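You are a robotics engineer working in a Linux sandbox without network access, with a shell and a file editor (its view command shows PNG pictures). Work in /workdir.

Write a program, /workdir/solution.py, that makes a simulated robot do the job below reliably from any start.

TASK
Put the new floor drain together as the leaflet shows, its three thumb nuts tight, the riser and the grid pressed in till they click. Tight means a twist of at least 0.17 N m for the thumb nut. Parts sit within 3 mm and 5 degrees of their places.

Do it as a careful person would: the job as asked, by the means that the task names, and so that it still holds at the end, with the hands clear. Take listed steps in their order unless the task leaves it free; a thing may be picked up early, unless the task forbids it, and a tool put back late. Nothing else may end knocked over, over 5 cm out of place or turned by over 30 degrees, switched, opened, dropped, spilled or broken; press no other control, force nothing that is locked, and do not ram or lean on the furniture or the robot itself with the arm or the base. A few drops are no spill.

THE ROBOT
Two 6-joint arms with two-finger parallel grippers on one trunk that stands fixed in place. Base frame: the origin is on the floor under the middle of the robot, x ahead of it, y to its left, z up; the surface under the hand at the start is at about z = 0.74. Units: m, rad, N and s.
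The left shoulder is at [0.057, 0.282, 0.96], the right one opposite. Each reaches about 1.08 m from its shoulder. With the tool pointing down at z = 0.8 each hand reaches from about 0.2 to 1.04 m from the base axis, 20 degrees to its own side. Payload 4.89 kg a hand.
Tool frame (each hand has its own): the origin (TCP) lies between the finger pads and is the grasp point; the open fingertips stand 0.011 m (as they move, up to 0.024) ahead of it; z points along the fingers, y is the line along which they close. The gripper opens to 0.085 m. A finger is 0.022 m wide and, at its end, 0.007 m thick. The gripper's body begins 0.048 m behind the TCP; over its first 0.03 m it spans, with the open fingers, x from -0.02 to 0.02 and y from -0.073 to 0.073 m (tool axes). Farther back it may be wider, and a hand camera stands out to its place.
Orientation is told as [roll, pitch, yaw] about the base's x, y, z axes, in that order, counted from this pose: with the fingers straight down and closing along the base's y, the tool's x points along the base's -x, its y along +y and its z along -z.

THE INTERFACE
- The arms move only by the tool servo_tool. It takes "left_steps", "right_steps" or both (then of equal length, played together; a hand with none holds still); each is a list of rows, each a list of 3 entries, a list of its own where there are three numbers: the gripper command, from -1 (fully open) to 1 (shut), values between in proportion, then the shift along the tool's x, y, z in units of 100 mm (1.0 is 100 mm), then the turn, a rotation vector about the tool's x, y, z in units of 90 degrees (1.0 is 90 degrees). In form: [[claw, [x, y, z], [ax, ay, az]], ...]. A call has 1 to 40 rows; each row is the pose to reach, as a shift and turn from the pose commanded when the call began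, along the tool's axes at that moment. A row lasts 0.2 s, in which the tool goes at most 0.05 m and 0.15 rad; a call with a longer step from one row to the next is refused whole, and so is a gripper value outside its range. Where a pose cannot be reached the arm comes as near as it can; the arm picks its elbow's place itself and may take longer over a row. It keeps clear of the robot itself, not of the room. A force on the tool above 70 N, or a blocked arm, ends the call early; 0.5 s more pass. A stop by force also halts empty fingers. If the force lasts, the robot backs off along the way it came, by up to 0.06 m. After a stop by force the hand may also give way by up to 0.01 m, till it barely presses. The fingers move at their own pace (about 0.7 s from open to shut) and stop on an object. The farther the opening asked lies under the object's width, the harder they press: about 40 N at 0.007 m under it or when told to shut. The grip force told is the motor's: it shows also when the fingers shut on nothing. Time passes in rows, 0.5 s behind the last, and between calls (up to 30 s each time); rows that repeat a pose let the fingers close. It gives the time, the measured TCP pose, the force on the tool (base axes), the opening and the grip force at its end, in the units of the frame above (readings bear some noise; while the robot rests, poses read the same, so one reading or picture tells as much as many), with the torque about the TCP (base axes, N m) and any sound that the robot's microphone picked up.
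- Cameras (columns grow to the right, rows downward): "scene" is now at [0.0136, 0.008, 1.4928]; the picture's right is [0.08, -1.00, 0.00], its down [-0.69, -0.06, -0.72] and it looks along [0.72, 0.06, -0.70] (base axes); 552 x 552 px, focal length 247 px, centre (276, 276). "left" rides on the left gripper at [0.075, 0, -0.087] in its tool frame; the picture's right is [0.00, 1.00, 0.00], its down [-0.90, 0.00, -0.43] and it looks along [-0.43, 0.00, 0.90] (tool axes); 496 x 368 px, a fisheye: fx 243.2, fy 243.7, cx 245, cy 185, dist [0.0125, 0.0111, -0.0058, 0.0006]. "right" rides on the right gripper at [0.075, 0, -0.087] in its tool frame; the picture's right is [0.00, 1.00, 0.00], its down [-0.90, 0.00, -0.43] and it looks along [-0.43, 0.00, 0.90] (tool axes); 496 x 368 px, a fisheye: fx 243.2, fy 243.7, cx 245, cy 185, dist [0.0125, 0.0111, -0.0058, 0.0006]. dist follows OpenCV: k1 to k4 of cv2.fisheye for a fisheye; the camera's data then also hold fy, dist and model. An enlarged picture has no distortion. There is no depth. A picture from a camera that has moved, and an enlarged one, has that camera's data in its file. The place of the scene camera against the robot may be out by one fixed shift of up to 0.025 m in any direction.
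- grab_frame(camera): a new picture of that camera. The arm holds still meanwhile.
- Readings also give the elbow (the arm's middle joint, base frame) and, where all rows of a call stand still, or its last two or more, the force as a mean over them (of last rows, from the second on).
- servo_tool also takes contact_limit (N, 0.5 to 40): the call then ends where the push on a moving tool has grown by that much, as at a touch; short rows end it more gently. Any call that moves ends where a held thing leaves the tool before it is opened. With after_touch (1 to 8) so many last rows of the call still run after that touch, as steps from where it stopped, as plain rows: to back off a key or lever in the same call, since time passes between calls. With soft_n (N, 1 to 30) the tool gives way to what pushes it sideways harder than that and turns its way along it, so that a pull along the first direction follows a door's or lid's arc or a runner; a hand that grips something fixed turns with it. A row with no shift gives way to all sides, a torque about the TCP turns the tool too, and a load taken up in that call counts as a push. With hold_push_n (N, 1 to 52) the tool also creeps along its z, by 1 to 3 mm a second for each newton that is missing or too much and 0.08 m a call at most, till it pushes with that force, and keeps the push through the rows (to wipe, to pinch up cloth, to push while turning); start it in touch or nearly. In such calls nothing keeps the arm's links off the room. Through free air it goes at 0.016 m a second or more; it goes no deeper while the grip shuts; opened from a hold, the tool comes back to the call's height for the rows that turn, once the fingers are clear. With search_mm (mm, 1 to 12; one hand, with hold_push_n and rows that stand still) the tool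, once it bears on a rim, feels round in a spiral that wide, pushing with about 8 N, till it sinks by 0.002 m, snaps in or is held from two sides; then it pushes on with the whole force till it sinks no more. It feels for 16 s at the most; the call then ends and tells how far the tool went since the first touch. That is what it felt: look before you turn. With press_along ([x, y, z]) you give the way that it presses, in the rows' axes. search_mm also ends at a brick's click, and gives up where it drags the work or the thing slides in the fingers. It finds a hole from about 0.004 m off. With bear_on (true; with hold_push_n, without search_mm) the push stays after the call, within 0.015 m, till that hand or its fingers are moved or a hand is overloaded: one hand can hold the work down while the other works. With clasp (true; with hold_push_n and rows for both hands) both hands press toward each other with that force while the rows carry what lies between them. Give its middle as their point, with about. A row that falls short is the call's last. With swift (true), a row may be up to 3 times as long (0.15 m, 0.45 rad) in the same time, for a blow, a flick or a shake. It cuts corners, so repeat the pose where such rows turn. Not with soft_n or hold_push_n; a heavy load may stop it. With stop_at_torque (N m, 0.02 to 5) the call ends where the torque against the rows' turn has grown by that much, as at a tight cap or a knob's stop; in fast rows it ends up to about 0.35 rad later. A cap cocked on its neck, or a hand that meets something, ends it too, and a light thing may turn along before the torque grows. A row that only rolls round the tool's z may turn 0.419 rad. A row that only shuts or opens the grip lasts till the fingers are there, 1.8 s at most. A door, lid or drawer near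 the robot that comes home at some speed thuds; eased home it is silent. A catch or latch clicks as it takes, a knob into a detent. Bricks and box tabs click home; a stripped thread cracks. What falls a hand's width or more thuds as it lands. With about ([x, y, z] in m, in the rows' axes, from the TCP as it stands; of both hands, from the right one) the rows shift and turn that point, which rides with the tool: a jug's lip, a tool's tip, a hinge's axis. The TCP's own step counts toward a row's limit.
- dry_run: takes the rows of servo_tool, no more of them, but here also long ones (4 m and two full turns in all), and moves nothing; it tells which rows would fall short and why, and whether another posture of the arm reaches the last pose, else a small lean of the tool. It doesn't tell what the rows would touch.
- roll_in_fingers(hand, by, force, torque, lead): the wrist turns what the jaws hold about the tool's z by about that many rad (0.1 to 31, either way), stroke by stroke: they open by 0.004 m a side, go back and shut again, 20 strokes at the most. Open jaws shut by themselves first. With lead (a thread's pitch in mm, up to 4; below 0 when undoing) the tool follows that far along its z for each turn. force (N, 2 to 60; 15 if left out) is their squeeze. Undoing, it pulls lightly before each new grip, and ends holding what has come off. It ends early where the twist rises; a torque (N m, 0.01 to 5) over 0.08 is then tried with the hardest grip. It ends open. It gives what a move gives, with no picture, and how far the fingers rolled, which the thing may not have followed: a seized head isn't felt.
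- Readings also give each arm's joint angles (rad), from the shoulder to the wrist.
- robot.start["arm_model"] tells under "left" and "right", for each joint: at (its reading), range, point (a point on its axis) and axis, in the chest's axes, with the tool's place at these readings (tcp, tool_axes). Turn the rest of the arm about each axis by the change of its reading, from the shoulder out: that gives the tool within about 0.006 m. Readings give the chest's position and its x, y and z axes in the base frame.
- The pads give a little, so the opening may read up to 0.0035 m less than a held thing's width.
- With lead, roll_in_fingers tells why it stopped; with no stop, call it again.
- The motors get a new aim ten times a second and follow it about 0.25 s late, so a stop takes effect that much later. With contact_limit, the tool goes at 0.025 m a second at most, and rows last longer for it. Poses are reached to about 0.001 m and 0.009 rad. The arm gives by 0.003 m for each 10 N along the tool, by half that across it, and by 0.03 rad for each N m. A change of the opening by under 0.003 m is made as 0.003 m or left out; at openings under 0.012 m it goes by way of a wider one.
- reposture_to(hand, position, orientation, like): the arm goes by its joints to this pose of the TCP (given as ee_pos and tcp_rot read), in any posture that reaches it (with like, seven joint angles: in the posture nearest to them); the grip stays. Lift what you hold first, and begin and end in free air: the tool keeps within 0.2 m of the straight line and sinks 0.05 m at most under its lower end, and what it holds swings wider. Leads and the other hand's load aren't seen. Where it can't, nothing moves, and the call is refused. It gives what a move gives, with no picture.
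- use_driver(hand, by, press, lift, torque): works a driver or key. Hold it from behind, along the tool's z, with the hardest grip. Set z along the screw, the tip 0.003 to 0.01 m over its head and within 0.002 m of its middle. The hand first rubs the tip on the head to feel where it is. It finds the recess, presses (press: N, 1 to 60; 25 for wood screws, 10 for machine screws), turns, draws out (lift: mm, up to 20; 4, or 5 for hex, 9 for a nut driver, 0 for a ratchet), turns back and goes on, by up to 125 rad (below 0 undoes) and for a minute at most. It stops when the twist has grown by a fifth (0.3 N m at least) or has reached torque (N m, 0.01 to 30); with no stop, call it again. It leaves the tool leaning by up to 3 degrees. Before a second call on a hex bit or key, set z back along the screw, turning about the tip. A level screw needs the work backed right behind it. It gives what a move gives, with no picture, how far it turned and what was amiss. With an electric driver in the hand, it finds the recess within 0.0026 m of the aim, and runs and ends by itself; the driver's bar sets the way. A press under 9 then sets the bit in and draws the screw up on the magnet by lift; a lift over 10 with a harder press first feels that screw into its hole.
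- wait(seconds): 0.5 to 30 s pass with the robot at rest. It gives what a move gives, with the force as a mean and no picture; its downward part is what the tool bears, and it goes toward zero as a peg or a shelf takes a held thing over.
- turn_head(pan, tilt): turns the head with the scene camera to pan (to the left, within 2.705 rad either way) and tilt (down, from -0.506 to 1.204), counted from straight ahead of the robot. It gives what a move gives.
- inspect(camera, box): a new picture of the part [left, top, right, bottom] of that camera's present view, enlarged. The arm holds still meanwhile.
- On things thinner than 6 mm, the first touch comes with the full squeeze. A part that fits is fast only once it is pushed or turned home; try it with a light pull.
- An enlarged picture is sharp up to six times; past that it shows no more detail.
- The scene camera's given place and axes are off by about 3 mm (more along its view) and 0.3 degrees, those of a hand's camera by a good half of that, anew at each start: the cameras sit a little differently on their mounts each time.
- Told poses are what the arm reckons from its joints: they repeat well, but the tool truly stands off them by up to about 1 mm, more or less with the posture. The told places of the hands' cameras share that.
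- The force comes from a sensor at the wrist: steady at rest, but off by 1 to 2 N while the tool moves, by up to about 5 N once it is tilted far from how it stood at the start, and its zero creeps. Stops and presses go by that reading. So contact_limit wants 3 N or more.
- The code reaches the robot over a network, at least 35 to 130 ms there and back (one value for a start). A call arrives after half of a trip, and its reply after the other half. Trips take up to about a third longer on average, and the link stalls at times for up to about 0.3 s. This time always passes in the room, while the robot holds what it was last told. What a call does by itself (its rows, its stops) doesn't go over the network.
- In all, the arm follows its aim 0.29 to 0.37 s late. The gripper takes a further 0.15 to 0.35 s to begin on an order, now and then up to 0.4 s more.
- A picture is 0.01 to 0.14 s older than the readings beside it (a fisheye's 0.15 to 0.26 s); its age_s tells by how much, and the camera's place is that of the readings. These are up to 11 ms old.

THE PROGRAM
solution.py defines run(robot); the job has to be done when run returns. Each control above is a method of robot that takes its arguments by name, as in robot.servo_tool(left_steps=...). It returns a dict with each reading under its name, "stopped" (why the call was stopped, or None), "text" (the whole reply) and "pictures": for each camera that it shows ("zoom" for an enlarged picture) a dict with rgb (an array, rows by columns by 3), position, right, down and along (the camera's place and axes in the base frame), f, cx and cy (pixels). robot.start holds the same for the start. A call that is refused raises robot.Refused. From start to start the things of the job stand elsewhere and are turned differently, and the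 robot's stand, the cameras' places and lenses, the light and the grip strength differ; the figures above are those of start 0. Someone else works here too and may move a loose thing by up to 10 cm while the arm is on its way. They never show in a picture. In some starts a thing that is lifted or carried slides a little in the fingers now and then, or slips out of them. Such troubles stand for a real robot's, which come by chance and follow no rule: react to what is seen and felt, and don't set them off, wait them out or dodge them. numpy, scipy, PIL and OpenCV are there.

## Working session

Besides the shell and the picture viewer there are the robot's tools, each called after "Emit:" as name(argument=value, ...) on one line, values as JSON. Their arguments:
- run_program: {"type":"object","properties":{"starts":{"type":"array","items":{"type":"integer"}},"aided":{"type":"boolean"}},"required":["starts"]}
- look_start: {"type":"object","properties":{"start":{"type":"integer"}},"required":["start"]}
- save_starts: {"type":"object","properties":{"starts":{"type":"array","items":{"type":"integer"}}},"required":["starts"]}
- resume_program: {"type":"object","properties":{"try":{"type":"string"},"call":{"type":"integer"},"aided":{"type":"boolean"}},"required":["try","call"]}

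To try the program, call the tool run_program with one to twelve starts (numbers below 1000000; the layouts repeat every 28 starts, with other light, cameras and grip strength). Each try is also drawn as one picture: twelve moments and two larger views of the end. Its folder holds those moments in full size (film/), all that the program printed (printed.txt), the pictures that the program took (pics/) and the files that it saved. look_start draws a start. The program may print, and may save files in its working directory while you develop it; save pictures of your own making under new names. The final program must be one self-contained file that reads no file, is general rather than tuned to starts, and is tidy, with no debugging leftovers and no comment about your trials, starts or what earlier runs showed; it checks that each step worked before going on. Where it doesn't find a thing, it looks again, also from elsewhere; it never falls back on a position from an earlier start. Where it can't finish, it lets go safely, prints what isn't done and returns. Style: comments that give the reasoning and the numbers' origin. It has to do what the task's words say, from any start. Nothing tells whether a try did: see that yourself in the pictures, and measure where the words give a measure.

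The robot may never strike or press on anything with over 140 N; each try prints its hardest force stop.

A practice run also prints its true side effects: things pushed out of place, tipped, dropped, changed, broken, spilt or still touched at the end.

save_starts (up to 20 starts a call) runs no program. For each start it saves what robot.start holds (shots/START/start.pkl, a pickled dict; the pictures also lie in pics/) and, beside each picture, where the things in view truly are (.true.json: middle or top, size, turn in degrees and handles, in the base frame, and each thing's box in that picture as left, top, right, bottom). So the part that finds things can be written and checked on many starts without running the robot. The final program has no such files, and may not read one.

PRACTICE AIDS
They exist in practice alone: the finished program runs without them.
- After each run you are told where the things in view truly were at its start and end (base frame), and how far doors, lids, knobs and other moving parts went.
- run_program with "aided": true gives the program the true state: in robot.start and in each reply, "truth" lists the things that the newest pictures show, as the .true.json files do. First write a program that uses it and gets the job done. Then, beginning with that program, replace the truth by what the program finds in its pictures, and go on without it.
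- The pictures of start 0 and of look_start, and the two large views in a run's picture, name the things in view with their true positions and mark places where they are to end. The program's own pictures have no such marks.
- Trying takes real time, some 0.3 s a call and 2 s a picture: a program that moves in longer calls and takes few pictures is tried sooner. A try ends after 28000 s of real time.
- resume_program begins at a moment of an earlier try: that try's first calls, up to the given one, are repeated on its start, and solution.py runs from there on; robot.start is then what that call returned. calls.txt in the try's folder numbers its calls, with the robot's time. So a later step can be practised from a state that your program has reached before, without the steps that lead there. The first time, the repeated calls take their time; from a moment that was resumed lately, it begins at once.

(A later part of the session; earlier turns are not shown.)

Emit:
run_program(starts=[202,203,204,205,206,207,208,209,210,211,212,213], aided=true)

```text
start 202: the program ran to its end; ended at 586 s after 344 calls; force stops 0; side effects: none; picture: runs/050_start202/film.png
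truly, at the start (base frame, m): drain pot middle [0.793, 0.091, 0.777], turned 86.0 degrees; trap cup middle [0.701, 0.256, 0.762], turned -44.0 degrees; flange seal middle [0.884, -0.123, 0.754], turned -71.0 degrees; clamp ring middle [0.706, 0.4, 0.756], turned -94.0 degrees; hair sieve middle [0.915, 0.267, 0.754], turned 57.0 degrees; thumb nut middle [0.827, 0.291, 0.748], turned -12.0 degrees; thumb nut middle [0.954, 0.174, 0.748], turned -142.0 degrees; thumb nut middle [0.609, 0.145, 0.748], turned -156.0 degrees; drain riser middle [0.698, -0.15, 0.782], turned 21.0 degrees; drain grid middle [0.695, -0.304, 0.748], turned 159.0 degrees; ring rest middle [0.706, 0.4, 0.746], turned -94.0 degrees; seal rest middle [0.884, -0.123, 0.746], turned -71.0 degrees
truly, at the end (base frame, m): drain pot middle [0.575, 0.343, 0.777], turned 161.0 degrees; trap cup middle [0.579, 0.354, 0.766], turned 27.0 degrees; clamp ring middle [0.579, 0.354, 0.805], turned -80.0 degrees; hair sieve middle [0.915, 0.267, 0.754], turned 57.0 degrees; thumb nut middle [0.516, 0.342, 0.821], turned 156.0 degrees; thumb nut middle [0.62, 0.306, 0.821], turned 123.0 degrees; thumb nut middle [0.6, 0.415, 0.821], turned -131.0 degrees; drain riser middle [0.698, -0.15, 0.782], turned 21.0 degrees; drain grid middle [0.695, -0.304, 0.748], turned 159.0 degrees; ring rest middle [0.695, 0.444, 0.746], turned -103.0 degrees
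585.6 Not done: tighten a thumb nut, tighten a thumb nut, tighten a thumb nut, fit the riser, press the riser in, fit the sieve, press the grid in.

start 203: the program ran to its end; ended at 705 s after 372 calls; force stops 0; side effects: none; picture: runs/050_start203/film.png
truly, at the start (base frame, m): drain pot middle [0.833, -0.098, 0.777], turned -84.0 degrees; trap cup middle [0.674, -0.035, 0.762], turned 23.0 degrees; flange seal middle [0.874, -0.272, 0.754], turned -98.0 degrees; clamp ring middle [0.738, 0.269, 0.756], turned -88.0 degrees; hair sieve middle [0.934, 0.13, 0.754], turned 76.0 degrees; thumb nut middle [0.674, -0.24, 0.748], turned 48.0 degrees; thumb nut middle [0.723, 0.056, 0.748], turned -39.0 degrees; thumb nut middle [0.981, -0.076, 0.748], turned -121.0 degrees; drain riser middle [0.965, -0.429, 0.782], turned 137.0 degrees; drain grid middle [0.747, -0.479, 0.748], turned -14.0 degrees; ring rest middle [0.738, 0.269, 0.746], turned -88.0 degrees
truly, at the end (base frame, m): drain pot middle [0.895, -0.138, 0.777], turned -165.0 degrees; trap cup middle [0.892, -0.127, 0.766], turned -114.0 degrees; clamp ring middle [0.892, -0.127, 0.805], turned -166.0 degrees; hair sieve middle [0.934, 0.13, 0.754], turned 76.0 degrees; thumb nut middle [0.876, -0.065, 0.821], turned -53.0 degrees; thumb nut middle [0.954, -0.144, 0.821], turned -14.0 degrees; thumb nut middle [0.987, -0.087, 0.748], turned -89.0 degrees; drain riser middle [0.965, -0.429, 0.782], turned 137.0 degrees; drain grid middle [0.747, -0.479, 0.748], turned -14.0 degrees; ring rest middle [0.738, 0.269, 0.746], turned -88.0 degrees; seal rest middle [0.874, -0.272, 0.746], turned -98.0 degrees
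705.4 Not done: start a thumb nut, tighten a thumb nut, tighten a thumb nut, tighten a thumb nut, fit the riser, press the riser in, fit the sieve, press the grid in.

start 204: the program ran to its end; ended at 1066 s after 584 calls; force stops 1, the hardest at 91 N; side effects: none; picture: runs/050_start204/film.png
truly, at the start (base frame, m): drain pot middle [0.81, -0.091, 0.777], turned -90.0 degrees; trap cup middle [1.042, 0.132, 0.762], turned -101.0 degrees; flange seal middle [0.903, -0.307, 0.754], turned -87.0 degrees; clamp ring middle [0.776, 0.218, 0.756], turned -58.0 degrees; hair sieve middle [0.982, -0.055, 0.754], turned -32.0 degrees; thumb nut middle [0.672, -0.148, 0.748], turned -163.0 degrees; thumb nut middle [0.882, 0.031, 0.748], turned 149.0 degrees; thumb nut middle [0.798, 0.051, 0.748], turned -6.0 degrees; drain riser middle [0.747, -0.284, 0.782], turned -10.0 degrees; drain grid middle [0.802, -0.45, 0.748], turned -33.0 degrees; ring rest middle [0.776, 0.218, 0.746], turned -58.0 degrees
truly, at the end (base frame, m): drain pot middle [0.797, -0.094, 0.777], turned -55.0 degrees; trap cup middle [0.788, -0.101, 0.766], turned -50.0 degrees; clamp ring middle [0.788, -0.101, 0.805], turned 66.0 degrees; hair sieve middle [0.789, -0.101, 0.82], turned -72.0 degrees; thumb nut middle [0.736, -0.137, 0.817], turned 27.0 degrees; thumb nut middle [0.783, -0.037, 0.817], turned -23.0 degrees; thumb nut middle [0.846, -0.128, 0.817], turned -34.0 degrees; drain riser middle [0.788, -0.101, 0.8], turned -5.0 degrees; drain grid middle [0.788, -0.101, 0.846], turned -55.0 degrees; ring rest middle [0.776, 0.218, 0.746], turned -58.0 degrees; seal rest middle [0.903, -0.308, 0.746], turned -87.0 degrees
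939.0 The riser has clicked in.
1060.0 The grid has clicked in.
1066.4 The drain is put together.

start 205: the program ran to its end; ended at 866 s after 450 calls; force stops 0; side effects: none; picture: runs/050_start205/film.png
truly, at the start (base frame, m): drain pot middle [0.764, 0.026, 0.777], turned -175.0 degrees; trap cup middle [0.914, 0.086, 0.762], turned 9.0 degrees; flange seal middle [0.858, -0.255, 0.754], turned -110.0 degrees; clamp ring middle [0.674, 0.28, 0.756], turned -82.0 degrees; hair sieve middle [0.945, 0.234, 0.754], turned -63.0 degrees; thumb nut middle [0.639, 0.127, 0.748], turned 162.0 degrees; thumb nut middle [0.651, -0.118, 0.748], turned 101.0 degrees; thumb nut middle [0.708, -0.121, 0.748], turned 8.0 degrees; drain riser middle [0.702, -0.212, 0.782], turned -1.0 degrees; drain grid middle [0.75, -0.474, 0.748], turned 67.0 degrees; ring rest middle [0.674, 0.28, 0.746], turned -82.0 degrees; seal rest middle [0.858, -0.255, 0.746], turned -110.0 degrees
truly, at the end (base frame, m): drain pot middle [0.831, 0.049, 0.777], turned -120.0 degrees; trap cup middle [0.821, 0.055, 0.766], turned 54.0 degrees; clamp ring middle [0.822, 0.054, 0.805], turned 1.0 degrees; hair sieve middle [0.822, 0.054, 0.82], turned -62.0 degrees; thumb nut middle [0.877, 0.087, 0.817], turned -39.0 degrees; thumb nut middle [0.766, 0.086, 0.817], turned 92.0 degrees; thumb nut middle [0.822, -0.01, 0.817], turned -90.0 degrees; drain riser middle [0.822, 0.054, 0.8], turned -50.0 degrees; drain grid middle [0.822, 0.054, 0.846], turned -30.0 degrees; ring rest middle [0.674, 0.28, 0.746], turned -82.0 degrees; seal rest middle [0.858, -0.256, 0.746], turned -110.0 degrees
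779.1 The riser has clicked in.
858.7 The grid has clicked in.
865.9 The drain is put together.

start 206: the program ran to its end; ended at 1037 s after 666 calls; force stops 7, the hardest at 97 N; side effects: none; picture: runs/050_start206/film.png
truly, at the start (base frame, m): drain pot middle [0.864, 0.024, 0.777], turned -106.0 degrees; trap cup middle [1.025, 0.047, 0.762], turned -126.0 degrees; flange seal middle [0.926, -0.192, 0.754], turned -70.0 degrees; clamp ring middle [0.833, 0.353, 0.756], turned -111.0 degrees; hair sieve middle [0.803, 0.186, 0.754], turned -167.0 degrees; thumb nut middle [0.691, 0.194, 0.748], turned -78.0 degrees; thumb nut middle [0.721, -0.005, 0.748], turned 46.0 degrees; thumb nut middle [0.785, -0.209, 0.748], turned 95.0 degrees; drain riser middle [0.958, -0.412, 0.782], turned -131.0 degrees; drain grid middle [0.773, -0.363, 0.748], turned 18.0 degrees
truly, at the end (base frame, m): drain pot middle [0.845, -0.087, 0.777], turned -122.0 degrees; trap cup middle [0.836, -0.081, 0.766], turned -123.0 degrees; clamp ring middle [0.836, -0.082, 0.805], turned -122.0 degrees; hair sieve middle [0.691, 0.085, 0.754], turned -117.0 degrees; thumb nut middle [0.834, -0.146, 0.821], turned 24.0 degrees; thumb nut middle [0.781, -0.048, 0.821], turned 128.0 degrees; thumb nut middle [0.892, -0.051, 0.822], turned 132.0 degrees; drain riser middle [0.958, -0.412, 0.782], turned -131.0 degrees; drain grid middle [0.773, -0.363, 0.748], turned 18.0 degrees; ring rest middle [0.833, 0.353, 0.746], turned -111.0 degrees
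1036.6 Not done: start a thumb nut, tighten a thumb nut, tighten a thumb nut, tighten a thumb nut, fit the riser, press the riser in, fit the sieve, press the grid in.

start 207: the program ran to its end; ended at 763 s after 582 calls; force stops 0; side effects: drain pot on the floor; drain cup on the floor; drain seal on the floor; drain clamp on the floor; picture: runs/050_start207/film.png
truly, at the start (base frame, m): drain pot middle [0.745, 0.033, 0.777], turned -92.0 degrees; trap cup middle [0.713, 0.156, 0.762], turned -92.0 degrees; flange seal middle [0.89, -0.156, 0.754], turned -128.0 degrees; clamp ring middle [0.764, 0.299, 0.756], turned -100.0 degrees; hair sieve middle [0.927, 0.122, 0.754], turned 60.0 degrees; thumb nut middle [0.608, -0.113, 0.748], turned -174.0 degrees; thumb nut middle [0.62, -0.019, 0.748], turned 90.0 degrees; thumb nut middle [0.717, -0.16, 0.748], turned -134.0 degrees; drain riser middle [0.691, -0.29, 0.782], turned 7.0 degrees; drain grid middle [0.856, -0.405, 0.748], turned 65.0 degrees; seal rest middle [0.89, -0.156, 0.746], turned -128.0 degrees; ring rest middle [0.764, 0.299, 0.746], turned -100.0 degrees
truly, at the end (base frame, m): drain pot middle [0.445, -0.148, 0.057], turned -128.0 degrees; trap cup middle [0.529, 0.595, 0.028], turned 67.0 degrees; flange seal middle [0.434, -0.169, 0.069], turned -169.0 degrees; clamp ring middle [0.437, -0.176, 0.077], turned -130.0 degrees; hair sieve middle [0.927, 0.122, 0.754], turned 60.0 degrees; thumb nut middle [0.681, 0.171, 0.748], turned -135.0 degrees; thumb nut middle [0.717, -0.16, 0.748], turned -134.0 degrees; drain riser middle [0.691, -0.29, 0.782], turned 7.0 degrees; drain grid middle [0.856, -0.405, 0.748], turned 65.0 degrees; ring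 rest middle [0.764, 0.299, 0.746], turned -100.0 degrees
762.5 Not done: start a thumb nut, start a thumb nut, tighten a thumb nut, tighten a thumb nut, tighten a thumb nut, fit the riser, press the riser in, fit the sieve, press the grid in.

start 208: the program ran to its end; ended at 727 s after 407 calls; force stops 0; side effects: none; picture: runs/050_start208/film.png
truly, at the start (base frame, m): drain pot middle [0.737, 0.104, 0.777], turned -94.0 degrees; trap cup middle [0.94, 0.089, 0.762], turned -35.0 degrees; flange seal middle [0.875, -0.225, 0.754], turned -117.0 degrees; clamp ring middle [0.741, 0.309, 0.756], turned -91.0 degrees; hair sieve middle [0.952, -0.087, 0.754], turned -179.0 degrees; thumb nut middle [0.608, 0.168, 0.748], turned -15.0 degrees; thumb nut middle [0.869, 0.331, 0.748], turned 77.0 degrees; thumb nut middle [0.664, -0.082, 0.748], turned 72.0 degrees; drain riser middle [0.674, -0.242, 0.782], turned 176.0 degrees; drain grid middle [0.79, -0.39, 0.748], turned 114.0 degrees; ring rest middle [0.741, 0.309, 0.746], turned -91.0 degrees; seal rest middle [0.875, -0.225, 0.746], turned -117.0 degrees
truly, at the end (base frame, m): drain pot middle [0.785, 0.216, 0.777], turned -13.0 degrees; trap cup middle [0.783, 0.205, 0.766], turned 42.0 degrees; flange seal middle [0.783, 0.205, 0.799], turned -50.0 degrees; clamp ring middle [0.783, 0.205, 0.806], turned -13.0 degrees; hair sieve middle [0.952, -0.087, 0.754], turned -179.0 degrees; thumb nut middle [0.769, 0.143, 0.821], turned 158.0 degrees; thumb nut middle [0.844, 0.224, 0.821], turned 108.0 degrees; thumb nut middle [0.736, 0.249, 0.817], turned 61.0 degrees; drain riser middle [0.674, -0.242, 0.782], turned 176.0 degrees; drain grid middle [0.79,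 -0.39, 0.748], turned 114.0 degrees; ring rest middle [0.728, 0.345, 0.746], turned -112.0 degrees
726.7 Not done: tighten a thumb nut, tighten a thumb nut, fit the riser, press the riser in, fit the sieve, press the grid in.

start 209: the program ran to its end; ended at 614 s after 327 calls; force stops 0; side effects: drain nut1 on the floor; picture: runs/050_start209/film.png
truly, at the start (base frame, m): drain pot middle [0.751, 0.034, 0.777], turned -95.0 degrees; trap cup middle [0.895, 0.012, 0.762], turned 104.0 degrees; flange seal middle [0.869, -0.207, 0.754], turned -71.0 degrees; clamp ring middle [0.769, 0.267, 0.756], turned -98.0 degrees; hair sieve middle [0.972, 0.223, 0.754], turned -16.0 degrees; thumb nut middle [0.626, 0.193, 0.748], turned -72.0 degrees; thumb nut middle [0.611, -0.045, 0.748], turned 0.0 degrees; thumb nut middle [0.693, -0.162, 0.748], turned 49.0 degrees; drain riser middle [0.709, -0.282, 0.782], turned 178.0 degrees; drain grid middle [0.761, -0.484, 0.748], turned 103.0 degrees; ring rest middle [0.769, 0.267, 0.746], turned -98.0 degrees; seal rest middle [0.869, -0.207, 0.746], turned -71.0 degrees
truly, at the end (base frame, m): drain pot middle [0.601, 0.05, 0.777], turned 81.0 degrees; trap cup middle [0.612, 0.048, 0.766], turned -71.0 degrees; clamp ring middle [0.612, 0.048, 0.805], turned 80.0 degrees; hair sieve middle [0.972, 0.223, 0.754], turned -16.0 degrees; thumb nut middle [-0.084, -0.371, 0.012], turned -154.0 degrees; thumb nut middle [0.675, 0.038, 0.821], turned -86.0 degrees; thumb nut middle [0.693, -0.162, 0.748], turned 49.0 degrees; drain riser middle [0.709, -0.282, 0.782], turned 178.0 degrees; drain grid middle [0.761, -0.484, 0.748], turned 103.0 degrees; ring rest middle [0.769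, 0.267, 0.746], turned -98.0 degrees
614.1 Not done: start a thumb nut, start a thumb nut, tighten a thumb nut, tighten a thumb nut, tighten a thumb nut, fit the riser, press the riser in, fit the sieve, press the grid in.

start 210: the program ran to its end; ended at 715 s after 375 calls; force stops 0; side effects: none; picture: runs/050_start210/film.png
truly, at the start (base frame, m): drain pot middle [0.818, -0.11, 0.777], turned 10.0 degrees; trap cup middle [0.967, -0.136, 0.762], turned -12.0 degrees; flange seal middle [0.91, -0.298, 0.754], turned -92.0 degrees; clamp ring middle [0.843, 0.224, 0.756], turned -109.0 degrees; hair sieve middle [0.974, 0.013, 0.754], turned -4.0 degrees; thumb nut middle [0.675, 0.057, 0.748], turned -53.0 degrees; thumb nut middle [0.66, -0.182, 0.748], turned 134.0 degrees; thumb nut middle [0.687, 0.154, 0.748], turned -145.0 degrees; drain riser middle [0.67, -0.365, 0.782], turned -15.0 degrees; drain grid middle [0.961, -0.495, 0.748], turned 69.0 degrees
truly, at the end (base frame, m): drain pot middle [0.674, -0.054, 0.777], turned 170.0 degrees; trap cup middle [0.676, -0.043, 0.766], turned 127.0 degrees; clamp ring middle [0.676, -0.043, 0.805], turned 51.0 degrees; hair sieve middle [0.974, 0.013, 0.754], turned -4.0 degrees; thumb nut middle [0.71, 0.137, 0.752], turned -36.0 degrees; thumb nut middle [0.725, -0.084, 0.821], turned 38.0 degrees; thumb nut middle [0.687, 0.156, 0.748], turned -139.0 degrees; drain riser middle [0.67, -0.365, 0.782], turned -15.0 degrees; drain grid middle [0.961, -0.495, 0.748], turned 69.0 degrees; ring rest middle [0.844, 0.224, 0.746], turned -109.0 degrees
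715.1 Not done: start a thumb nut, start a thumb nut, tighten a thumb nut, tighten a thumb nut, tighten a thumb nut, fit the riser, press the riser in, fit the sieve, press the grid in.

start 211: the program ran to its end; ended at 1104 s after 635 calls; force stops 1, the hardest at 83 N; side effects: none; picture: runs/050_start211/film.png
truly, at the start (base frame, m): drain pot middle [0.675, -0.074, 0.777], turned -1.0 degrees; trap cup middle [0.627, 0.34, 0.762], turned -82.0 degrees; flange seal middle [0.755, -0.246, 0.754], turned -87.0 degrees; clamp ring middle [0.751, 0.291, 0.756], turned -88.0 degrees; hair sieve middle [0.961, 0.189, 0.754], turned 177.0 degrees; thumb nut middle [0.89, 0.089, 0.748], turned 124.0 degrees; thumb nut middle [0.705, 0.135, 0.748], turned 146.0 degrees; thumb nut middle [0.769, 0.146, 0.748], turned 121.0 degrees; drain riser middle [0.844, -0.03, 0.782], turned -148.0 degrees; drain grid middle [0.718, -0.48, 0.748], turned 52.0 degrees; seal rest middle [0.755, -0.246, 0.746], turned -87.0 degrees; ring rest middle [0.751, 0.291, 0.746], turned -88.0 degrees
truly, at the end (base frame, m): drain pot middle [0.825, 0.289, 0.777], turned 76.0 degrees; trap cup middle [0.836, 0.286, 0.766], turned 27.0 degrees; flange seal middle [0.836, 0.287, 0.798], turned 28.0 degrees; clamp ring middle [0.836, 0.286, 0.805], turned -45.0 degrees; hair sieve middle [0.961, 0.189, 0.754], turned 177.0 degrees; thumb nut middle [0.791, 0.24, 0.822], turned 111.0 degrees; thumb nut middle [0.819, 0.348, 0.821], turned -49.0 degrees; thumb nut middle [0.898, 0.27, 0.821], turned 108.0 degrees; drain riser middle [0.701, 0.199, 0.777], turned -176.0 degrees; drain grid middle [0.718, -0.48, 0.748], turned 52.0 degrees; ring rest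 middle [0.695, 0.354, 0.746], turned -47.0 degrees; seal rest middle [0.766, -0.281, 0.746], turned -92.0 degrees
1103.6 Not done: tighten a thumb nut, tighten a thumb nut, tighten a thumb nut, fit the riser, press the riser in, fit the sieve, press the grid in.

start 212: the program ran to its end; ended at 866 s after 470 calls; force stops 0; side effects: none; picture: runs/050_start212/film.png
truly, at the start (base frame, m): drain pot middle [0.769, 0.04, 0.777], turned -90.0 degrees; trap cup middle [0.64, 0.198, 0.762], turned 123.0 degrees; flange seal middle [0.901, -0.191, 0.754], turned -80.0 degrees; clamp ring middle [0.727, 0.344, 0.756], turned -83.0 degrees; hair sieve middle [0.946, 0.014, 0.754], turned 89.0 degrees; thumb nut middle [0.634, 0.087, 0.748], turned 167.0 degrees; thumb nut middle [0.8, 0.172, 0.748], turned -35.0 degrees; thumb nut middle [0.919, -0.082, 0.748], turned 55.0 degrees; drain riser middle [0.712, -0.266, 0.782], turned -4.0 degrees; drain grid middle [0.852, -0.384, 0.748], turned 156.0 degrees; ring rest middle [0.727, 0.344, 0.746], turned -83.0 degrees
truly, at the end (base frame, m): drain pot middle [0.757, 0.349, 0.777], turned -19.0 degrees; trap cup middle [0.754, 0.338, 0.766], turned -160.0 degrees; flange seal middle [0.754, 0.338, 0.799], turned 39.0 degrees; clamp ring middle [0.754, 0.338, 0.806], turned -18.0 degrees; hair sieve middle [0.946, 0.014, 0.754], turned 89.0 degrees; thumb nut middle [0.711, 0.386, 0.817], turned -26.0 degrees; thumb nut middle [0.816, 0.351, 0.821], turned -62.0 degrees; thumb nut middle [0.733, 0.278, 0.821], turned -99.0 degrees; drain riser middle [0.712, -0.266, 0.782], turned -4.0 degrees; drain grid middle [0.852, -0.384, 0.748], turned 156.0 degrees; ring rest middle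 [0.677, 0.392, 0.746], turned -52.0 degrees
865.7 Not done: tighten a thumb nut, tighten a thumb nut, fit the riser, press the riser in, fit the sieve, press the grid in.

start 213: the program ran to its end; ended at 780 s after 390 calls; force stops 0; side effects: none; picture: runs/050_start213/film.png
truly, at the start (base frame, m): drain pot middle [0.796, 0.082, 0.777], turned -90.0 degrees; trap cup middle [0.741, 0.236, 0.762], turned -98.0 degrees; flange seal middle [0.931, -0.126, 0.754], turned -116.0 degrees; clamp ring middle [0.781, 0.407, 0.756], turned -57.0 degrees; hair sieve middle [1.028, 0.273, 0.754], turned -155.0 degrees; thumb nut middle [0.879, 0.199, 0.748], turned -170.0 degrees; thumb nut middle [0.813, -0.043, 0.748], turned 89.0 degrees; thumb nut middle [0.722, -0.057, 0.748], turned -114.0 degrees; drain riser middle [0.732, -0.407, 0.782], turned -51.0 degrees; drain grid middle [0.952, -0.315, 0.748], turned -42.0 degrees
truly, at the end (base frame, m): drain pot middle [0.691, -0.021, 0.777], turned 1.0 degrees; trap cup middle [0.692, -0.032, 0.766], turned -7.0 degrees; clamp ring middle [0.691, -0.032, 0.805], turned 1.0 degrees; hair sieve middle [0.692, -0.032, 0.82], turned -159.0 degrees; thumb nut middle [0.693, -0.096, 0.817], turned 87.0 degrees; thumb nut middle [0.746, 0.001, 0.817], turned -142.0 degrees; thumb nut middle [0.635, -0.001, 0.817], turned -122.0 degrees; drain riser middle [0.691, -0.032, 0.8], turned -99.0 degrees; drain grid middle [0.691, -0.032, 0.846], turned 1.0 degrees; ring rest middle [0.781, 0.407, 0.746], turned -57.0 degrees
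686.2 The riser has clicked in.
773.2 The grid has clicked in.
779.7 The drain is put together.
```

```bash
cd /workdir && diff <(cat src_bak5/p5_job.py) src/p5_job.py | head -150; ls runs | tail -30
```

```text
117c117,118
<         for _, stretch in groupby(steps[:-1], lambda step: (rises[step] > 0.008, step < corner)):
---
>         levels = np.digitize(rises, (0.008, 0.04))  # over the bare table, over flat parts, over tall ones
>         for _, stretch in groupby(steps[:-1], lambda step: (levels[step], step < corner)):
221a223,225
>         if any(np.linalg.norm(part.middle(pose) - part.middle(thing.pose)) < 0.012
>                for other, pose in screens if other is part):
>             quality = 0.0  # this is another nut, whose place is known: two can't have their middles so close
331c335
<             total = burden(arm, tool, opening, tubes, 2.6 * (part is NUT))  # a nut needs the wrist wound back
---
>             total = burden(arm, tool, opening, tubes)
405c409
<         return arm.tool.inverse() * (view.align_holes(pose) if part is RING else pose), quality
---
>         return arm.tool.inverse() * view.align(part, pose), quality
519,520d522
<         if part is NUT:
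<             return best_of(tools, lambda tool: abs(arm.twist(tool) - 2.6))
550c552,553
<         return best_of([arm.within_reach(tool + shift) for shift in product(shifts, shifts, (0, 0.05))], cost) or tool
---
>         rises = (0,) if arm.load.part in (CUP, NUT) else (0, 0.05)  # these two roll far if they fall from high up
>         return best_of([arm.within_reach(tool + shift) for shift in product(shifts, shifts, rises)], cost) or tool
656c659
<         """Turns the nut by one stroke; returns whether a light pull then shows that it holds.
---
>         """Turns the nut back, then on by a whole stroke; returns whether a light pull shows that it holds.
660c663,664
<         arm.roll(arm.twist(arm.tool) + TWIST, 0.018, stop_at_torque=0.06)
---
>         arm.roll(arm.twist(arm.tool) - TWIST, 0.018)
>         arm.roll(2 * TWIST, 0.018, stop_at_torque=0.06)
829,830c833,838
<                 self.set_down(arm, self.arms)
<             elif arm.read('finger_force') > 5:
---
>                 with suppress(Mishap):
>                     self.set_down(arm, self.arms)
>             if arm.load:  # there is no way to a free spot, so it is lowered gently onto what is beneath it
>                 arm.load.sure = False
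>                 arm.move(arm.tool + -0.2 * UP, touch=4)
>             if arm.load or arm.read('finger_force') > 5:
849c857,859
<             self.give_up()
---
>             with suppress(Mishap):
>                 self.free_hands()
>             print('Not done: ' + ', '.join(name for name, _ in self.to_do()) + '.')
852,862d861
< 
<     def give_up(self):
<         with suppress(Mishap):
<             self.free_hands()
<         for arm in self.arms:
<             if arm.load:  # there was no way to a free spot, so it is lowered gently onto what is beneath it
<                 with suppress(Mishap):
<                     arm.move(arm.tool + -0.2 * UP, touch=4)
<                     arm.release()
<                     self.park(arm)
<         print('Not done: ' + ', '.join(name for name, _ in self.to_do()) + '.')
045_start182
045_start183
046_start178
047_start177
047_start178
048_start177
048_start178
048_start184
048_start185
048_start186
048_start187
048_start196
048_start197
048_start198
048_start199
048_start200
048_start201
049_start200
050_start202
050_start203
050_start204
050_start205
050_start206
050_start207
050_start208
050_start209
050_start210
050_start211
050_start212
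050_start213
```

```bash
cd /workdir && for s in 202 209 210; do echo == $s; grep -n "catch_thread\|start_nut\|pins\|Looking" runs/050_start$s/log.txt | cut -c1-210 | head -40; done
```

```text
== 202
16:   pins yaw=-63.9 turned=-63.9 k=1.92
21:   pins yaw=176.1 turned=-120.0 k=1.94
26:   pins yaw=176.2 turned=0.1 k=1.69
32:   pins yaw=176.4 turned=0.3 k=1.46
37:   pins yaw=56.6 turned=-119.8 k=1.74
42:   pins yaw=56.3 turned=-0.3 k=1.53
50:   pins yaw=56.2 turned=-0.1 k=1.66
54:   pins yaw=56.1 turned=-0.0 k=1.92
58:   pins yaw=56.1 turned=-0.0 k=1.89
63:   pins yaw=176.2 turned=0.2 k=1.95
75:   pins yaw=176.4 turned=0.2 k=1.92
95:   pins yaw=176.4 turned=-0.0 k=1.80
112:   pins yaw=176.3 turned=-0.0 k=1.96
131:   pins yaw=176.9 turned=0.6 k=1.65
149:   pins yaw=176.4 turned=-0.4 k=1.79
156:   pins yaw=-4.3 turned=-4.3 k=2.62
169:   pins yaw=-63.1 turned=0.6 k=2.09
172:   pins yaw=176.4 turned=-0.0 k=1.97
186:   pins yaw=56.3 turned=56.3 k=1.44
187:## 223.1 >> 120 start_nut
208:   pins yaw=176.6 turned=0.2 k=1.86
210:136 t=244.5 l lower<bring<start_nut p=[0.7677, 0.1493, 0.8503] r=[0.0, -0.0, -0.05] F=[-0.3, 0.0, -0.2] Mz=0.01 w=0.0231 g=41.8   
211:137 t=245.9 l lower<bring<start_nut p=[0.7681, 0.1492, 0.8433] r=[0.0, 0.0, -0.06] F=[-0.1, 0.1, 0.6] Mz=-0.03 w=0.0231 g=41.8 {'contact_limit': 4} STOP stopped in row 1 (left hand): the force on the tool c
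212:138 t=248.3 l roll<catch_thread<lower p=[0.7683, 0.149, 0.8433] r=[0.0, 0.0, 2.56] F=[0.2, 0.0, 0.1] Mz=-0.07 w=0.0231 g=25.3   
213:139 t=253.6 l roll<catch_thread<lower p=[0.7679, 0.1496, 0.8427] r=[0.0, 0.0, -2.93] F=[-0.6, -0.3, -0.8] Mz=0.0 w=0.0231 g=25.8 {'stop_at_torque': 0.06}  
214:140 t=255.2 l catch_thread<lower<bring p=[0.768, 0.1497, 0.8454] r=[0.0, -0.0, -2.93] F=[0.0, 0.0, -3.9] Mz=-0.02 w=0.0231 g=25.5   
215:141 t=256.2 l catch_thread<lower<bring p=[0.7676, 0.1492, 0.8439] r=[-0.0, 0.01, -2.94] F=[-0.9, -0.9, -0.6] Mz=0.01 w=0.0231 g=25.4   
216:142 t=260.5 l roll<start_nut<work p=[0.7675, 0.149, 0.8438] r=[-0.0, 0.0, 2.56] F=[-0.6, -0.2, -0.3] Mz=-0.02 w=0.0343 g=0.1   
217:143 t=266.7 l roll<start_nut<work p=[0.7672, 0.1495, 0.8432] r=[0.0, 0.0, -2.94] F=[-0.3, 0.0, -0.5] Mz=0.02 w=0.0241 g=23.7 {'stop_at_torque': 0.06}  
218:144 t=268.1 l set_fingers<start_nut<work p=[0.7672, 0.1494, 0.8432] r=[0.0, 0.0, -2.94] F=[-0.2, -0.3, -0.5] Mz=-0.01 w=0.034 g=0.2   
226:   pins yaw=-42.4 turned=141.1 k=2.18
227:   pins yaw=-42.4 turned=-0.0 k=0.53
228:150 inspect left sight_nut<start_nut<work
234:   pins yaw=-41.9 turned=0.5 k=2.18
235:   pins yaw=-41.8 turned=0.2 k=0.31
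239:   pins yaw=-42.4 turned=-0.6 k=2.31
240:   pins yaw=-42.4 turned=-0.0 k=0.58
244:   pins yaw=-42.5 turned=-0.0 k=2.25
245:   pins yaw=-42.5 turned=-0.0 k=0.56
250:   pins yaw=-42.3 turned=0.2 k=2.32
== 209
16:   pins yaw=115.6 turned=115.6 k=1.74
21:   pins yaw=-4.5 turned=-120.0 k=1.88
26:   pins yaw=115.5 turned=120.0 k=1.58
32:   pins yaw=115.6 turned=0.1 k=1.48
37:   pins yaw=115.3 turned=-0.3 k=1.79
42:   pins yaw=-4.9 turned=-120.2 k=1.55
50:   pins yaw=-4.4 turned=0.5 k=1.51
54:   pins yaw=-4.5 turned=-0.0 k=1.96
58:   pins yaw=-4.5 turned=-0.0 k=1.77
102:   pins yaw=-4.4 turned=0.2 k=1.82
119:   pins yaw=-4.4 turned=-0.0 k=1.87
138:   pins yaw=-4.6 turned=-0.2 k=1.76
156:   pins yaw=-4.5 turned=0.2 k=1.83
163:   pins yaw=-7.5 turned=-7.5 k=2.61
173:   pins yaw=-4.5 turned=-0.2 k=1.89
176:   pins yaw=-4.3 turned=0.2 k=1.73
190:   pins yaw=-4.7 turned=-4.7 k=1.38
191:## 215.7 >> 124 start_nut
213:   pins yaw=-4.4 turned=-0.0 k=1.90
215:141 t=242.3 r lower<bring<start_nut p=[0.6756, 0.038, 0.8508] r=[-0.0, -0.0, -0.08] F=[0.1, 0.9, 0.2] Mz=0.01 w=0.0241 g=42.7   
216:142 t=243.7 r lower<bring<start_nut p=[0.6761, 0.0381, 0.8426] r=[0.0, -0.0, -0.08] F=[0.8, 0.2, 0.9] Mz=-0.03 w=0.0241 g=42.9 {'contact_limit': 4} STOP stopped in row 1 (right hand): the force on the tool 
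217:143 t=246.3 r roll<catch_thread<lower p=[0.675, 0.0386, 0.8426] r=[0.01, 0.0, -3.08] F=[0.3, 1.5, 0.1] Mz=-0.03 w=0.0241 g=42.8   HEARD thud, thud, thud, thud
218:144 t=250.0 r roll<catch_thread<lower p=[0.6752, 0.037, 0.8416] r=[0.0, 0.0, -2.28] F=[1.5, 0.8, 0.5] Mz=0.02 w=0.0241 g=42.9 {'stop_at_torque': 0.06}  HEARD thud
219:145 t=251.5 r catch_thread<lower<bring p=[0.6751, 0.0375, 0.845] r=[0.01, 0.0, -2.28] F=[0.1, 1.5, -2.6] Mz=0.0 w=0.0241 g=42.6   
220:146 t=252.3 r catch_thread<lower<bring p=[0.6758, 0.0375, 0.8433] r=[0.0, -0.0, -2.28] F=[1.1, 1.5, 0.6] Mz=0.0 w=0.0241 g=43.1   
221:147 t=256.4 r roll<start_nut<work p=[0.6757, 0.0374, 0.8427] r=[-0.0, -0.0, -3.07] F=[0.1, 0.5, 0.6] Mz=0.01 w=0.0335 g=0.2   
222:148 t=262.1 r roll<start_nut<work p=[0.6753, 0.0375, 0.8419] r=[0.0, 0.0, -2.29] F=[0.8, 0.2, 0.6] Mz=0.02 w=0.0231 g=25.2 {'stop_at_torque': 0.06}  
223:149 t=263.4 r set_fingers<start_nut<work p=[0.6753, 0.0375, 0.8419] r=[0.0, 0.0, -2.29] F=[0.7, 0.7, 0.3] Mz=0.01 w=0.0345 g=0.0   
231:   pins yaw=170.6 turned=174.9 k=2.08
232:   pins yaw=170.6 turned=-0.0 k=0.49
233:155 inspect right sight_nut<start_nut<work
240:   pins yaw=170.8 turned=0.3 k=1.98
241:   pins yaw=170.6 turned=-0.2 k=0.25
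245:   pins yaw=170.8 turned=0.2 k=2.30
246:   pins yaw=170.7 turned=-0.0 k=0.35
250:   pins yaw=170.9 turned=0.2 k=2.11
251:   pins yaw=170.9 turned=-0.0 k=0.46
253:## 284.2 >> 162 start_nut
260:## 287.2 Looking afresh: the thumb nut is not where it was.
283:## 317.9 Looking afresh: the thumb nut is not where it was last seen.
== 210
16:   pins yaw=99.5 turned=99.5 k=1.46
21:   pins yaw=99.8 turned=0.3 k=1.70
26:   pins yaw=-140.0 turned=120.2 k=1.21
32:   pins yaw=-139.7 turned=0.3 k=1.58
37:   pins yaw=-139.8 turned=-0.1 k=1.85
42:   pins yaw=-19.8 turned=120.0 k=1.65
49:   pins yaw=-19.9 turned=-0.1 k=1.63
53:   pins yaw=-19.8 turned=0.2 k=1.85
57:   pins yaw=-19.6 turned=0.2 k=1.49
62:   pins yaw=100.2 turned=-0.2 k=1.86
74:   pins yaw=99.7 turned=-0.4 k=1.82
118:   pins yaw=99.5 turned=-0.2 k=1.82
136:   pins yaw=99.8 turned=0.4 k=1.84
154:   pins yaw=99.8 turned=-0.0 k=1.66
171:   pins yaw=100.0 turned=0.2 k=1.72
179:   pins yaw=-19.3 turned=-19.3 k=2.58
191:   pins yaw=-19.9 turned=0.2 k=1.54
194:   pins yaw=100.1 turned=0.2 k=1.15
209:   pins yaw=-19.9 turned=-19.9 k=1.39
210:## 243.2 >> 138 start_nut
233:   pins yaw=99.7 turned=-0.4 k=1.86
235:156 t=267.0 r lower<bring<start_nut p=[0.7248, -0.0852, 0.8508] r=[-0.0, -0.0, -0.01] F=[0.4, -0.1, -0.3] Mz=0.01 w=0.0232 g=33.8   
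236:157 t=268.3 r lower<bring<start_nut p=[0.7248, -0.0854, 0.8431] r=[0.0, -0.0, -0.01] F=[0.4, 0.1, 1.6] Mz=0.05 w=0.0232 g=33.5 {'contact_limit': 4} STOP stopped in row 1 (right hand): the force on the tool 
237:158 t=270.9 r roll<catch_thread<lower p=[0.7247, -0.0849, 0.8432] r=[-0.0, 0.0, 3.03] F=[0.2, 1.0, 0.6] Mz=-0.04 w=0.0232 g=21.6   
238:159 t=277.1 r roll<catch_thread<lower p=[0.725, -0.0849, 0.8424] r=[0.0, 0.0, -2.46] F=[1.3, 0.2, 0.5] Mz=0.01 w=0.0232 g=20.8 {'stop_at_torque': 0.06}  
239:160 t=278.6 r catch_thread<lower<bring p=[0.7247, -0.0849, 0.8455] r=[-0.0, 0.01, -2.46] F=[-0.2, 0.3, -3.9] Mz=0.02 w=0.0232 g=21.0   
240:161 t=279.6 r catch_thread<lower<bring p=[0.7252, -0.085, 0.8438] r=[-0.0, -0.0, -2.46] F=[0.7, 1.2, -0.5] Mz=-0.05 w=0.0232 g=21.0   
241:162 t=283.7 r roll<start_nut<work p=[0.7252, -0.0847, 0.8437] r=[0.0, -0.0, 3.03] F=[0.0, 0.4, 0.3] Mz=0.02 w=0.0335 g=0.1   
242:163 t=288.6 r roll<start_nut<work p=[0.7251, -0.0849, 0.8427] r=[0.0, -0.0, -2.47] F=[0.6, -0.2, -0.1] Mz=0.03 w=0.024 g=15.9 {'stop_at_torque': 0.06}  
243:164 t=290.0 r set_fingers<start_nut<work p=[0.7251, -0.0849, 0.8427] r=[0.0, -0.0, -2.47] F=[0.3, 0.0, 0.1] Mz=0.01 w=0.0343 g=0.0   
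251:   pins yaw=-100.0 turned=160.3 k=2.25
252:   pins yaw=-100.0 turned=-0.0 k=0.45
253:170 inspect right sight_nut<start_nut<work
259:   pins yaw=-100.0 turned=0.1 k=2.14
260:   pins yaw=-100.0 turned=-0.0 k=0.53
264:   pins yaw=-99.4 turned=0.6 k=2.14
265:   pins yaw=-99.7 turned=-0.2 k=0.48
269:   pins yaw=-99.7 turned=-0.0 k=2.06
270:   pins yaw=-99.7 turned=-0.0 k=0.44
272:## 308.0 >> 176 start_nut
```

```bash
cd /workdir && grep -h -B4 "slipped out" runs/04[58]_start*/log.txt runs/050*/log.txt | grep -v "^ *fit\|^ *pins\|^ *plan" | cut -c1-150 | sed -e 's/F=.*//' | head -150
```

```text
111 t=203.2 l carry<_dropcarry<line_up p=[0.7892, 0.2569, 0.8063] r=[-0.0, 0.0, 0.44] 
112 t=204.2 l carry<_dropcarry<line_up p=[0.8331, 0.2307, 0.807] r=[0.0, 0.0, 0.5] 
113 t=205.5 l carry<_dropcarry<line_up p=[0.8337, 0.2307, 0.9211] r=[0.0, 0.0, 0.5] 
114 t=207.3 l carry<_dropcarry<line_up p=[0.8532, 0.0582, 0.9213] r=[-0.0, 0.0, 0.7] 
## 207.3 Looking afresh: the clamp ring slipped out of the fingers.
--
294 inspect left sight_load<grasp<pick
295 t=503.4 l carry<_dropcarry<line_up p=[0.6961, 0.1403, 0.7971] r=[-0.0, 0.0, 1.84] 
296 t=504.0 l carry<_dropcarry<line_up p=[0.7052, 0.1409, 0.7963] r=[-0.0, 0.0, 1.87] 
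## 504.0 Looking afresh: the thumb nut slipped out of the fingers.
--
163 inspect right sight_load<grasp<pick
## 298.4 >> 163 set_down right
164 t=299.8 r carry<_dropcarry<set_down p=[0.9172, -0.0838, 0.7931] r=[0.0, -0.12, 0.78] 
## 299.8 Looking afresh: the thumb nut slipped out of the fingers.
--
169 t=319.6 r set_fingers<grasp<pick p=[0.6262, -0.1667, 0.7685] r=[-0.0, -0.01, 2.88] 
170 inspect right sight_load<grasp<pick
171 t=320.9 r carry<_dropcarry<line_up p=[0.6266, -0.1667, 0.7941] r=[-0.0, -0.01, 2.88] 
## 320.9 Looking afresh: the thumb nut slipped out of the fingers.
--
## 319.0 >> 178 set_down left
179 t=320.1 l carry<_dropcarry<set_down p=[0.6123, 0.2988, 0.7894] r=[-0.0, -0.0, 2.62] 
180 t=325.2 l carry<_dropcarry<set_down p=[0.68, 0.185, 0.7889] r=[-0.0, -0.0, -0.26] 
## 325.2 Looking afresh: the thumb nut slipped out of the fingers.
--
182 t=320.8 l set_fingers<grasp<pick p=[0.6751, 0.0558, 0.7689] r=[0.0, 0.0, 1.57] 
183 inspect left sight_load<grasp<pick
184 t=322.6 l carry<_dropcarry<line_up p=[0.6752, 0.056, 0.8751] r=[0.0, 0.0, 1.57] 
## 322.6 Looking afresh: the thumb nut slipped out of the fingers.
--
463 inspect left sight_load<grasp<pick
464 t=803.7 l carry<_dropcarry<line_up p=[0.889, 0.2698, 0.8734] r=[-0.01, 0.0, 1.32] 
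465 t=804.7 l carry<_dropcarry<line_up p=[0.8871, 0.2804, 0.8739] r=[0.0, -0.0, 1.16] 
## 804.7 Looking afresh: the thumb nut slipped out of the fingers.
--
95 t=188.5 r carry<_dropcarry<line_up p=[0.8815, -0.2137, 0.7899] r=[0.0, -0.0, -0.02] 
96 t=189.5 r carry<_dropcarry<line_up p=[0.8815, -0.2135, 0.794] r=[0.0, -0.0, -0.03] 
97 t=190.7 r carry<_dropcarry<line_up p=[0.8357, -0.1389, 0.7942] r=[0.0, -0.0, -0.09] 
98 t=192.3 r carry<_dropcarry<line_up p=[0.8357, -0.1379, 0.9202] r=[0.0, 0.0, -0.1] 
## 192.3 Looking afresh: the seal slipped out of the fingers.
```

```bash
cd /workdir && diff src_bak5/p4_table.py src/p4_table.py; for f in $(grep -l "nut slipped out" runs/04[58]_start*/log.txt runs/03*/log.txt runs/04[0-4]*/log.txt); do echo $f; grep -A60 -B1 "nut slipped out" $f | grep "slipped\|discern\|search\|carry" | cut -c1-130 | sed -e 's/F=.*//' | head -4; done
```

```text
67c67
< def burden(arm, tool, opening, tubes, twist=0.0):
---
> def burden(arm, tool, opening, tubes):
70,72c70,72
<     The other arm, where it waits, takes up 0.2 m all round.
< 
<     The weights put an upright hand first, then room round it, then a bent arm and the wanted twist.
---
>     The other arm, where it waits, takes up 0.2 m all round. The weights put an upright hand first,
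>     then room round it, then a bent arm, and last a closing line along the table's length: a nut
>     that slips rolls off along that line, and the table's near edge is the closest one.
83c83
<             + 0.2 * abs(arm.twist(tool) - twist))
---
>             + 0.2 * abs(arm.yaw(tool)))
runs/048_start177/log.txt
296 t=504.0 l carry<_dropcarry<line_up p=[0.7052, 0.1409, 0.7963] r=[-0.0, 0.0, 1.87] 
## 504.0 Looking afresh: the thumb nut slipped out of the fingers.
## 534.5 discern 315 thumb nut q=0.86 mid=[0.6617, 0.1258, 0.7485] tilt=180.0 err [-0.3 -0.2  0.5] tilt 180 yaw 123.0 cpu=2.6
## 551.2 discern 322 thumb nut q=0.86 mid=[0.6618, 0.1259, 0.7485] tilt=180.0 err [-0.2 -0.1  0.5] tilt 180 yaw 123.0 cpu=2.4
runs/048_start184/log.txt
164 t=299.8 r carry<_dropcarry<set_down p=[0.9172, -0.0838, 0.7931] r=[0.0, -0.12, 0.78] 
## 299.8 Looking afresh: the thumb nut slipped out of the fingers.
## 331.6 discern 183 thumb nut q=0.55 mid=[0.9262, -0.0884, 0.7516] tilt=52.1 err [ 0.2 -0.4  0.6] tilt 52 yaw 60.0 cpu=8.8
189 t=351.9 r carry<_dropcarry<set_down p=[0.9278, -0.095, 0.7971] r=[-0.21, -0.09, 2.53] 
runs/048_start200/log.txt
171 t=320.9 r carry<_dropcarry<line_up p=[0.6266, -0.1667, 0.7941] r=[-0.0, -0.01, 2.88] 
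## 320.9 Looking afresh: the thumb nut slipped out of the fingers.
## 356.4 discern 191 thumb nut q=0.82 mid=[0.6391, -0.1207, 0.7485] tilt=180.0 err [1.1 0.3 0.5] tilt 180 yaw -129.0 cpu=2.9
## 373.9 discern 198 thumb nut q=0.87 mid=[0.639, -0.1207, 0.7485] tilt=180.0 err [1.  0.3 0.5] tilt 180 yaw -129.0 cpu=2.9
runs/048_start201/log.txt
180 t=325.2 l carry<_dropcarry<set_down p=[0.68, 0.185, 0.7889] r=[-0.0, -0.0, -0.26] 
## 325.2 Looking afresh: the thumb nut slipped out of the fingers.
## 356.9 discern 199 thumb nut q=0.50 mid=[0.6644, 0.1733, 0.752] tilt=90.0 err [-0.6  0.3  0. ] tilt 90 yaw 142.0 cpu=9.0
205 t=376.2 l carry<_dropcarry<set_down p=[0.6538, 0.1603, 0.79] r=[-0.0, -0.68, 0.9] 
runs/034_start113/log.txt
152 t=268.2 l set_fingers<_dropcarry<line_up p=[0.7068, 0.0485, 0.9042] r=[-0.0, -0.0, 2.37] 
## 268.2 Looking afresh: the thumb nut slipped out of the fingers.
## 299.6 discern 171 thumb nut q=0.87 mid=[0.707, 0.0488, 0.7485] tilt=0.0 err [-0.   0.8  0.5] tilt 0 yaw 171.0 cpu=3.0
180 t=319.3 r carry<_dropcarry<line_up p=[0.7088, 0.0482, 0.9245] r=[0.0, 0.0, -3.14] 
runs/034_start115/log.txt
119 t=214.7 r set_fingers<_dropcarry<line_up p=[0.7415, -0.059, 0.904] r=[0.0, 0.0, 2.83] 
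## 214.7 Looking afresh: the thumb nut slipped out of the fingers.
## 248.8 discern 138 thumb nut q=0.75 mid=[0.7424, -0.0571, 0.821] tilt=0.0 err [-0.6 -0.1 -2. ] tilt 0 yaw 86.0 cpu=3.8
187 t=351.7 l set_fingers<_dropcarry<line_up p=[0.8563, 0.0655, 0.9042] r=[0.0, 0.0, 2.21] 
runs/034_start117/log.txt
123 t=223.3 l set_fingers<_dropcarry<line_up p=[0.7805, 0.0263, 0.9042] r=[0.01, 0.0, 2.29] 
## 223.3 Looking afresh: the thumb nut slipped out of the fingers.
## 254.7 discern 142 thumb nut q=0.26 mid=[0.6953, 0.0146, 0.8278] tilt=165.0 err [50.3 36.6 79.8] tilt 180 yaw -87.0 cpu=9.5
## 277.9 discern 149 thumb nut q=0.82 mid=[0.6449, -0.0216, 0.7485] tilt=180.0 err [-0.1  0.4  0.5] tilt 180 yaw -87.0 cpu=3.6
runs/034_start119/log.txt
123 t=217.7 l set_fingers<_dropcarry<line_up p=[0.7229, 0.0575, 0.8739] r=[-0.01, 0.0, 2.35] 
## 217.7 Looking afresh: the thumb nut slipped out of the fingers.
## 249.7 discern 142 thumb nut q=0.80 mid=[0.7229, 0.0574, 0.7485] tilt=0.0 err [-0.1  0.4  0.5] tilt 0 yaw -36.0 cpu=3.2
149 t=265.0 l carry<_dropcarry<line_up p=[0.7232, 0.0574, 0.7889] r=[-0.0, 0.0, 2.35] 
runs/034_start120/log.txt
361 t=589.7 r set_fingers<_dropcarry<line_up p=[0.6737, -0.092, 0.9044] r=[0.0, 0.0, 2.88] 
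## 589.7 Looking afresh: the thumb nut slipped out of the fingers.
## 622.5 discern 380 thumb nut q=0.89 mid=[0.6735, -0.0915, 0.7485] tilt=0.0 err [-0.5  0.5  0.5] tilt 0 yaw -161.0 cpu=2.8
387 t=638.2 r carry<_dropcarry<line_up p=[0.6741, -0.0906, 0.9244] r=[-0.0, 0.0, 2.88] 
runs/034_start121/log.txt
131 t=235.0 r set_fingers<_dropcarry<line_up p=[0.7106, -0.046, 0.9036] r=[0.01, 0.0, 3.05] 
## 235.0 Looking afresh: the thumb nut slipped out of the fingers.
## 269.4 discern 151 thumb nut q=0.84 mid=[0.6588, -0.0491, 0.7485] tilt=180.0 err [-0.2 -0.1  0.5] tilt 180 yaw -169.0 cpu=3.2
## 286.8 discern 158 thumb nut q=0.84 mid=[0.6585, -0.0494, 0.7485] tilt=180.0 err [-0.5 -0.4  0.5] tilt 180 yaw -169.0 cpu=3.1
runs/034_start123/log.txt
120 t=222.0 r set_fingers<_dropcarry<line_up p=[0.6129, 0.0372, 0.9045] r=[0.0, -0.0, 3.11] 
## 222.0 Looking afresh: the thumb nut slipped out of the fingers.
## 255.2 discern 140 thumb nut q=0.52 mid=[0.6221, -0.0319, 0.7516] tilt=52.1 err [-0.9 -0.9  0.6] tilt 52 yaw 52.0 cpu=9.6
## 280.8 discern 148 thumb nut q=0.62 mid=[0.6222, -0.0313, 0.7516] tilt=52.1 err [-0.8 -0.3  0.6] tilt 52 yaw 52.0 cpu=9.2
runs/034_start124/log.txt
127 t=228.7 l set_fingers<_dropcarry<line_up p=[0.6493, 0.0946, 0.9043] r=[-0.01, -0.0, 2.3] 
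## 228.7 Looking afresh: the thumb nut slipped out of the fingers.
## 260.6 discern 146 thumb nut q=0.00 mid=[0.6616, 0.1137, 0.8375] tilt=90.0 err [ -2.4 195.7  89.5] tilt 0 yaw 72.0 cpu=9.2
## 298.6 discern 163 thumb nut q=0.07 mid=[0.5293, -0.5152, 0.7526] tilt=90.0 err [-134.7 -433.2    4.6] tilt 0 yaw 72.0 cpu=9.6
runs/038_start45/log.txt
128 t=249.2 l carry<_dropcarry<line_up p=[0.7678, -0.0425, 0.9087] r=[0.0, -0.0, 2.13] 
## 249.2 Looking afresh: the thumb nut slipped out of the fingers.
## 282.5 discern 147 thumb nut q=0.86 mid=[0.7684, -0.0423, 0.7485] tilt=0.0 err [ 0.4 -1.3  0.5] tilt 0 yaw 62.0 cpu=3.5
155 t=301.7 l carry<_dropcarry<line_up p=[0.7683, -0.0425, 0.9239] r=[0.0, 0.0, 1.05] 
runs/041_start143/log.txt
136 t=252.9 l carry<_dropcarry<line_up p=[0.8657, 0.1751, 0.875] r=[0.0, 0.0, 1.94] 
## 252.9 Looking afresh: the thumb nut slipped out of the fingers.
## 285.9 discern 155 thumb nut q=0.43 mid=[0.8861, 0.0868, 0.755] tilt=52.1 err [144.1 143.8 -66. ] tilt 0 yaw 37.0 cpu=8.7
## 309.0 discern 162 thumb nut q=0.34 mid=[0.8897, 0.0951, 0.7579] tilt=60.2 err [147.7 152.1 -63.1] tilt 0 yaw 37.0 cpu=9.0
runs/042_start157/log.txt
161 t=296.4 l carry<_dropcarry<line_up p=[0.8278, 0.2116, 0.7896] r=[0.0, 0.0, 1.96] 
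## 296.4 Looking afresh: the thumb nut slipped out of the fingers.
## 329.4 discern 180 thumb nut q=0.91 mid=[0.8642, 0.201, 0.7485] tilt=0.0 err [0.2 0.  0.5] tilt 0 yaw -162.0 cpu=3.3
## 347.2 discern 187 thumb nut q=0.90 mid=[0.8643, 0.201, 0.7485] tilt=0.0 err [ 0.3 -0.   0.5] tilt 0 yaw -162.0 cpu=3.3
runs/042_start171/log.txt
177 t=323.6 r carry<_dropcarry<line_up p=[0.6911, -0.02, 0.7967] r=[-0.01, 0.0, 2.98] 
## 323.6 Looking afresh: the thumb nut slipped out of the fingers.
## 357.3 discern 197 thumb nut q=0.63 mid=[0.7094, 0.0695, 0.7485] tilt=0.0 err [0.4 0.5 0.5] tilt 0 yaw 63.0 cpu=9.6
## 383.0 discern 205 thumb nut q=0.88 mid=[0.7091, 0.0689, 0.7485] tilt=0.0 err [ 0.1 -0.1  0.5] tilt 0 yaw 63.0 cpu=3.4
```

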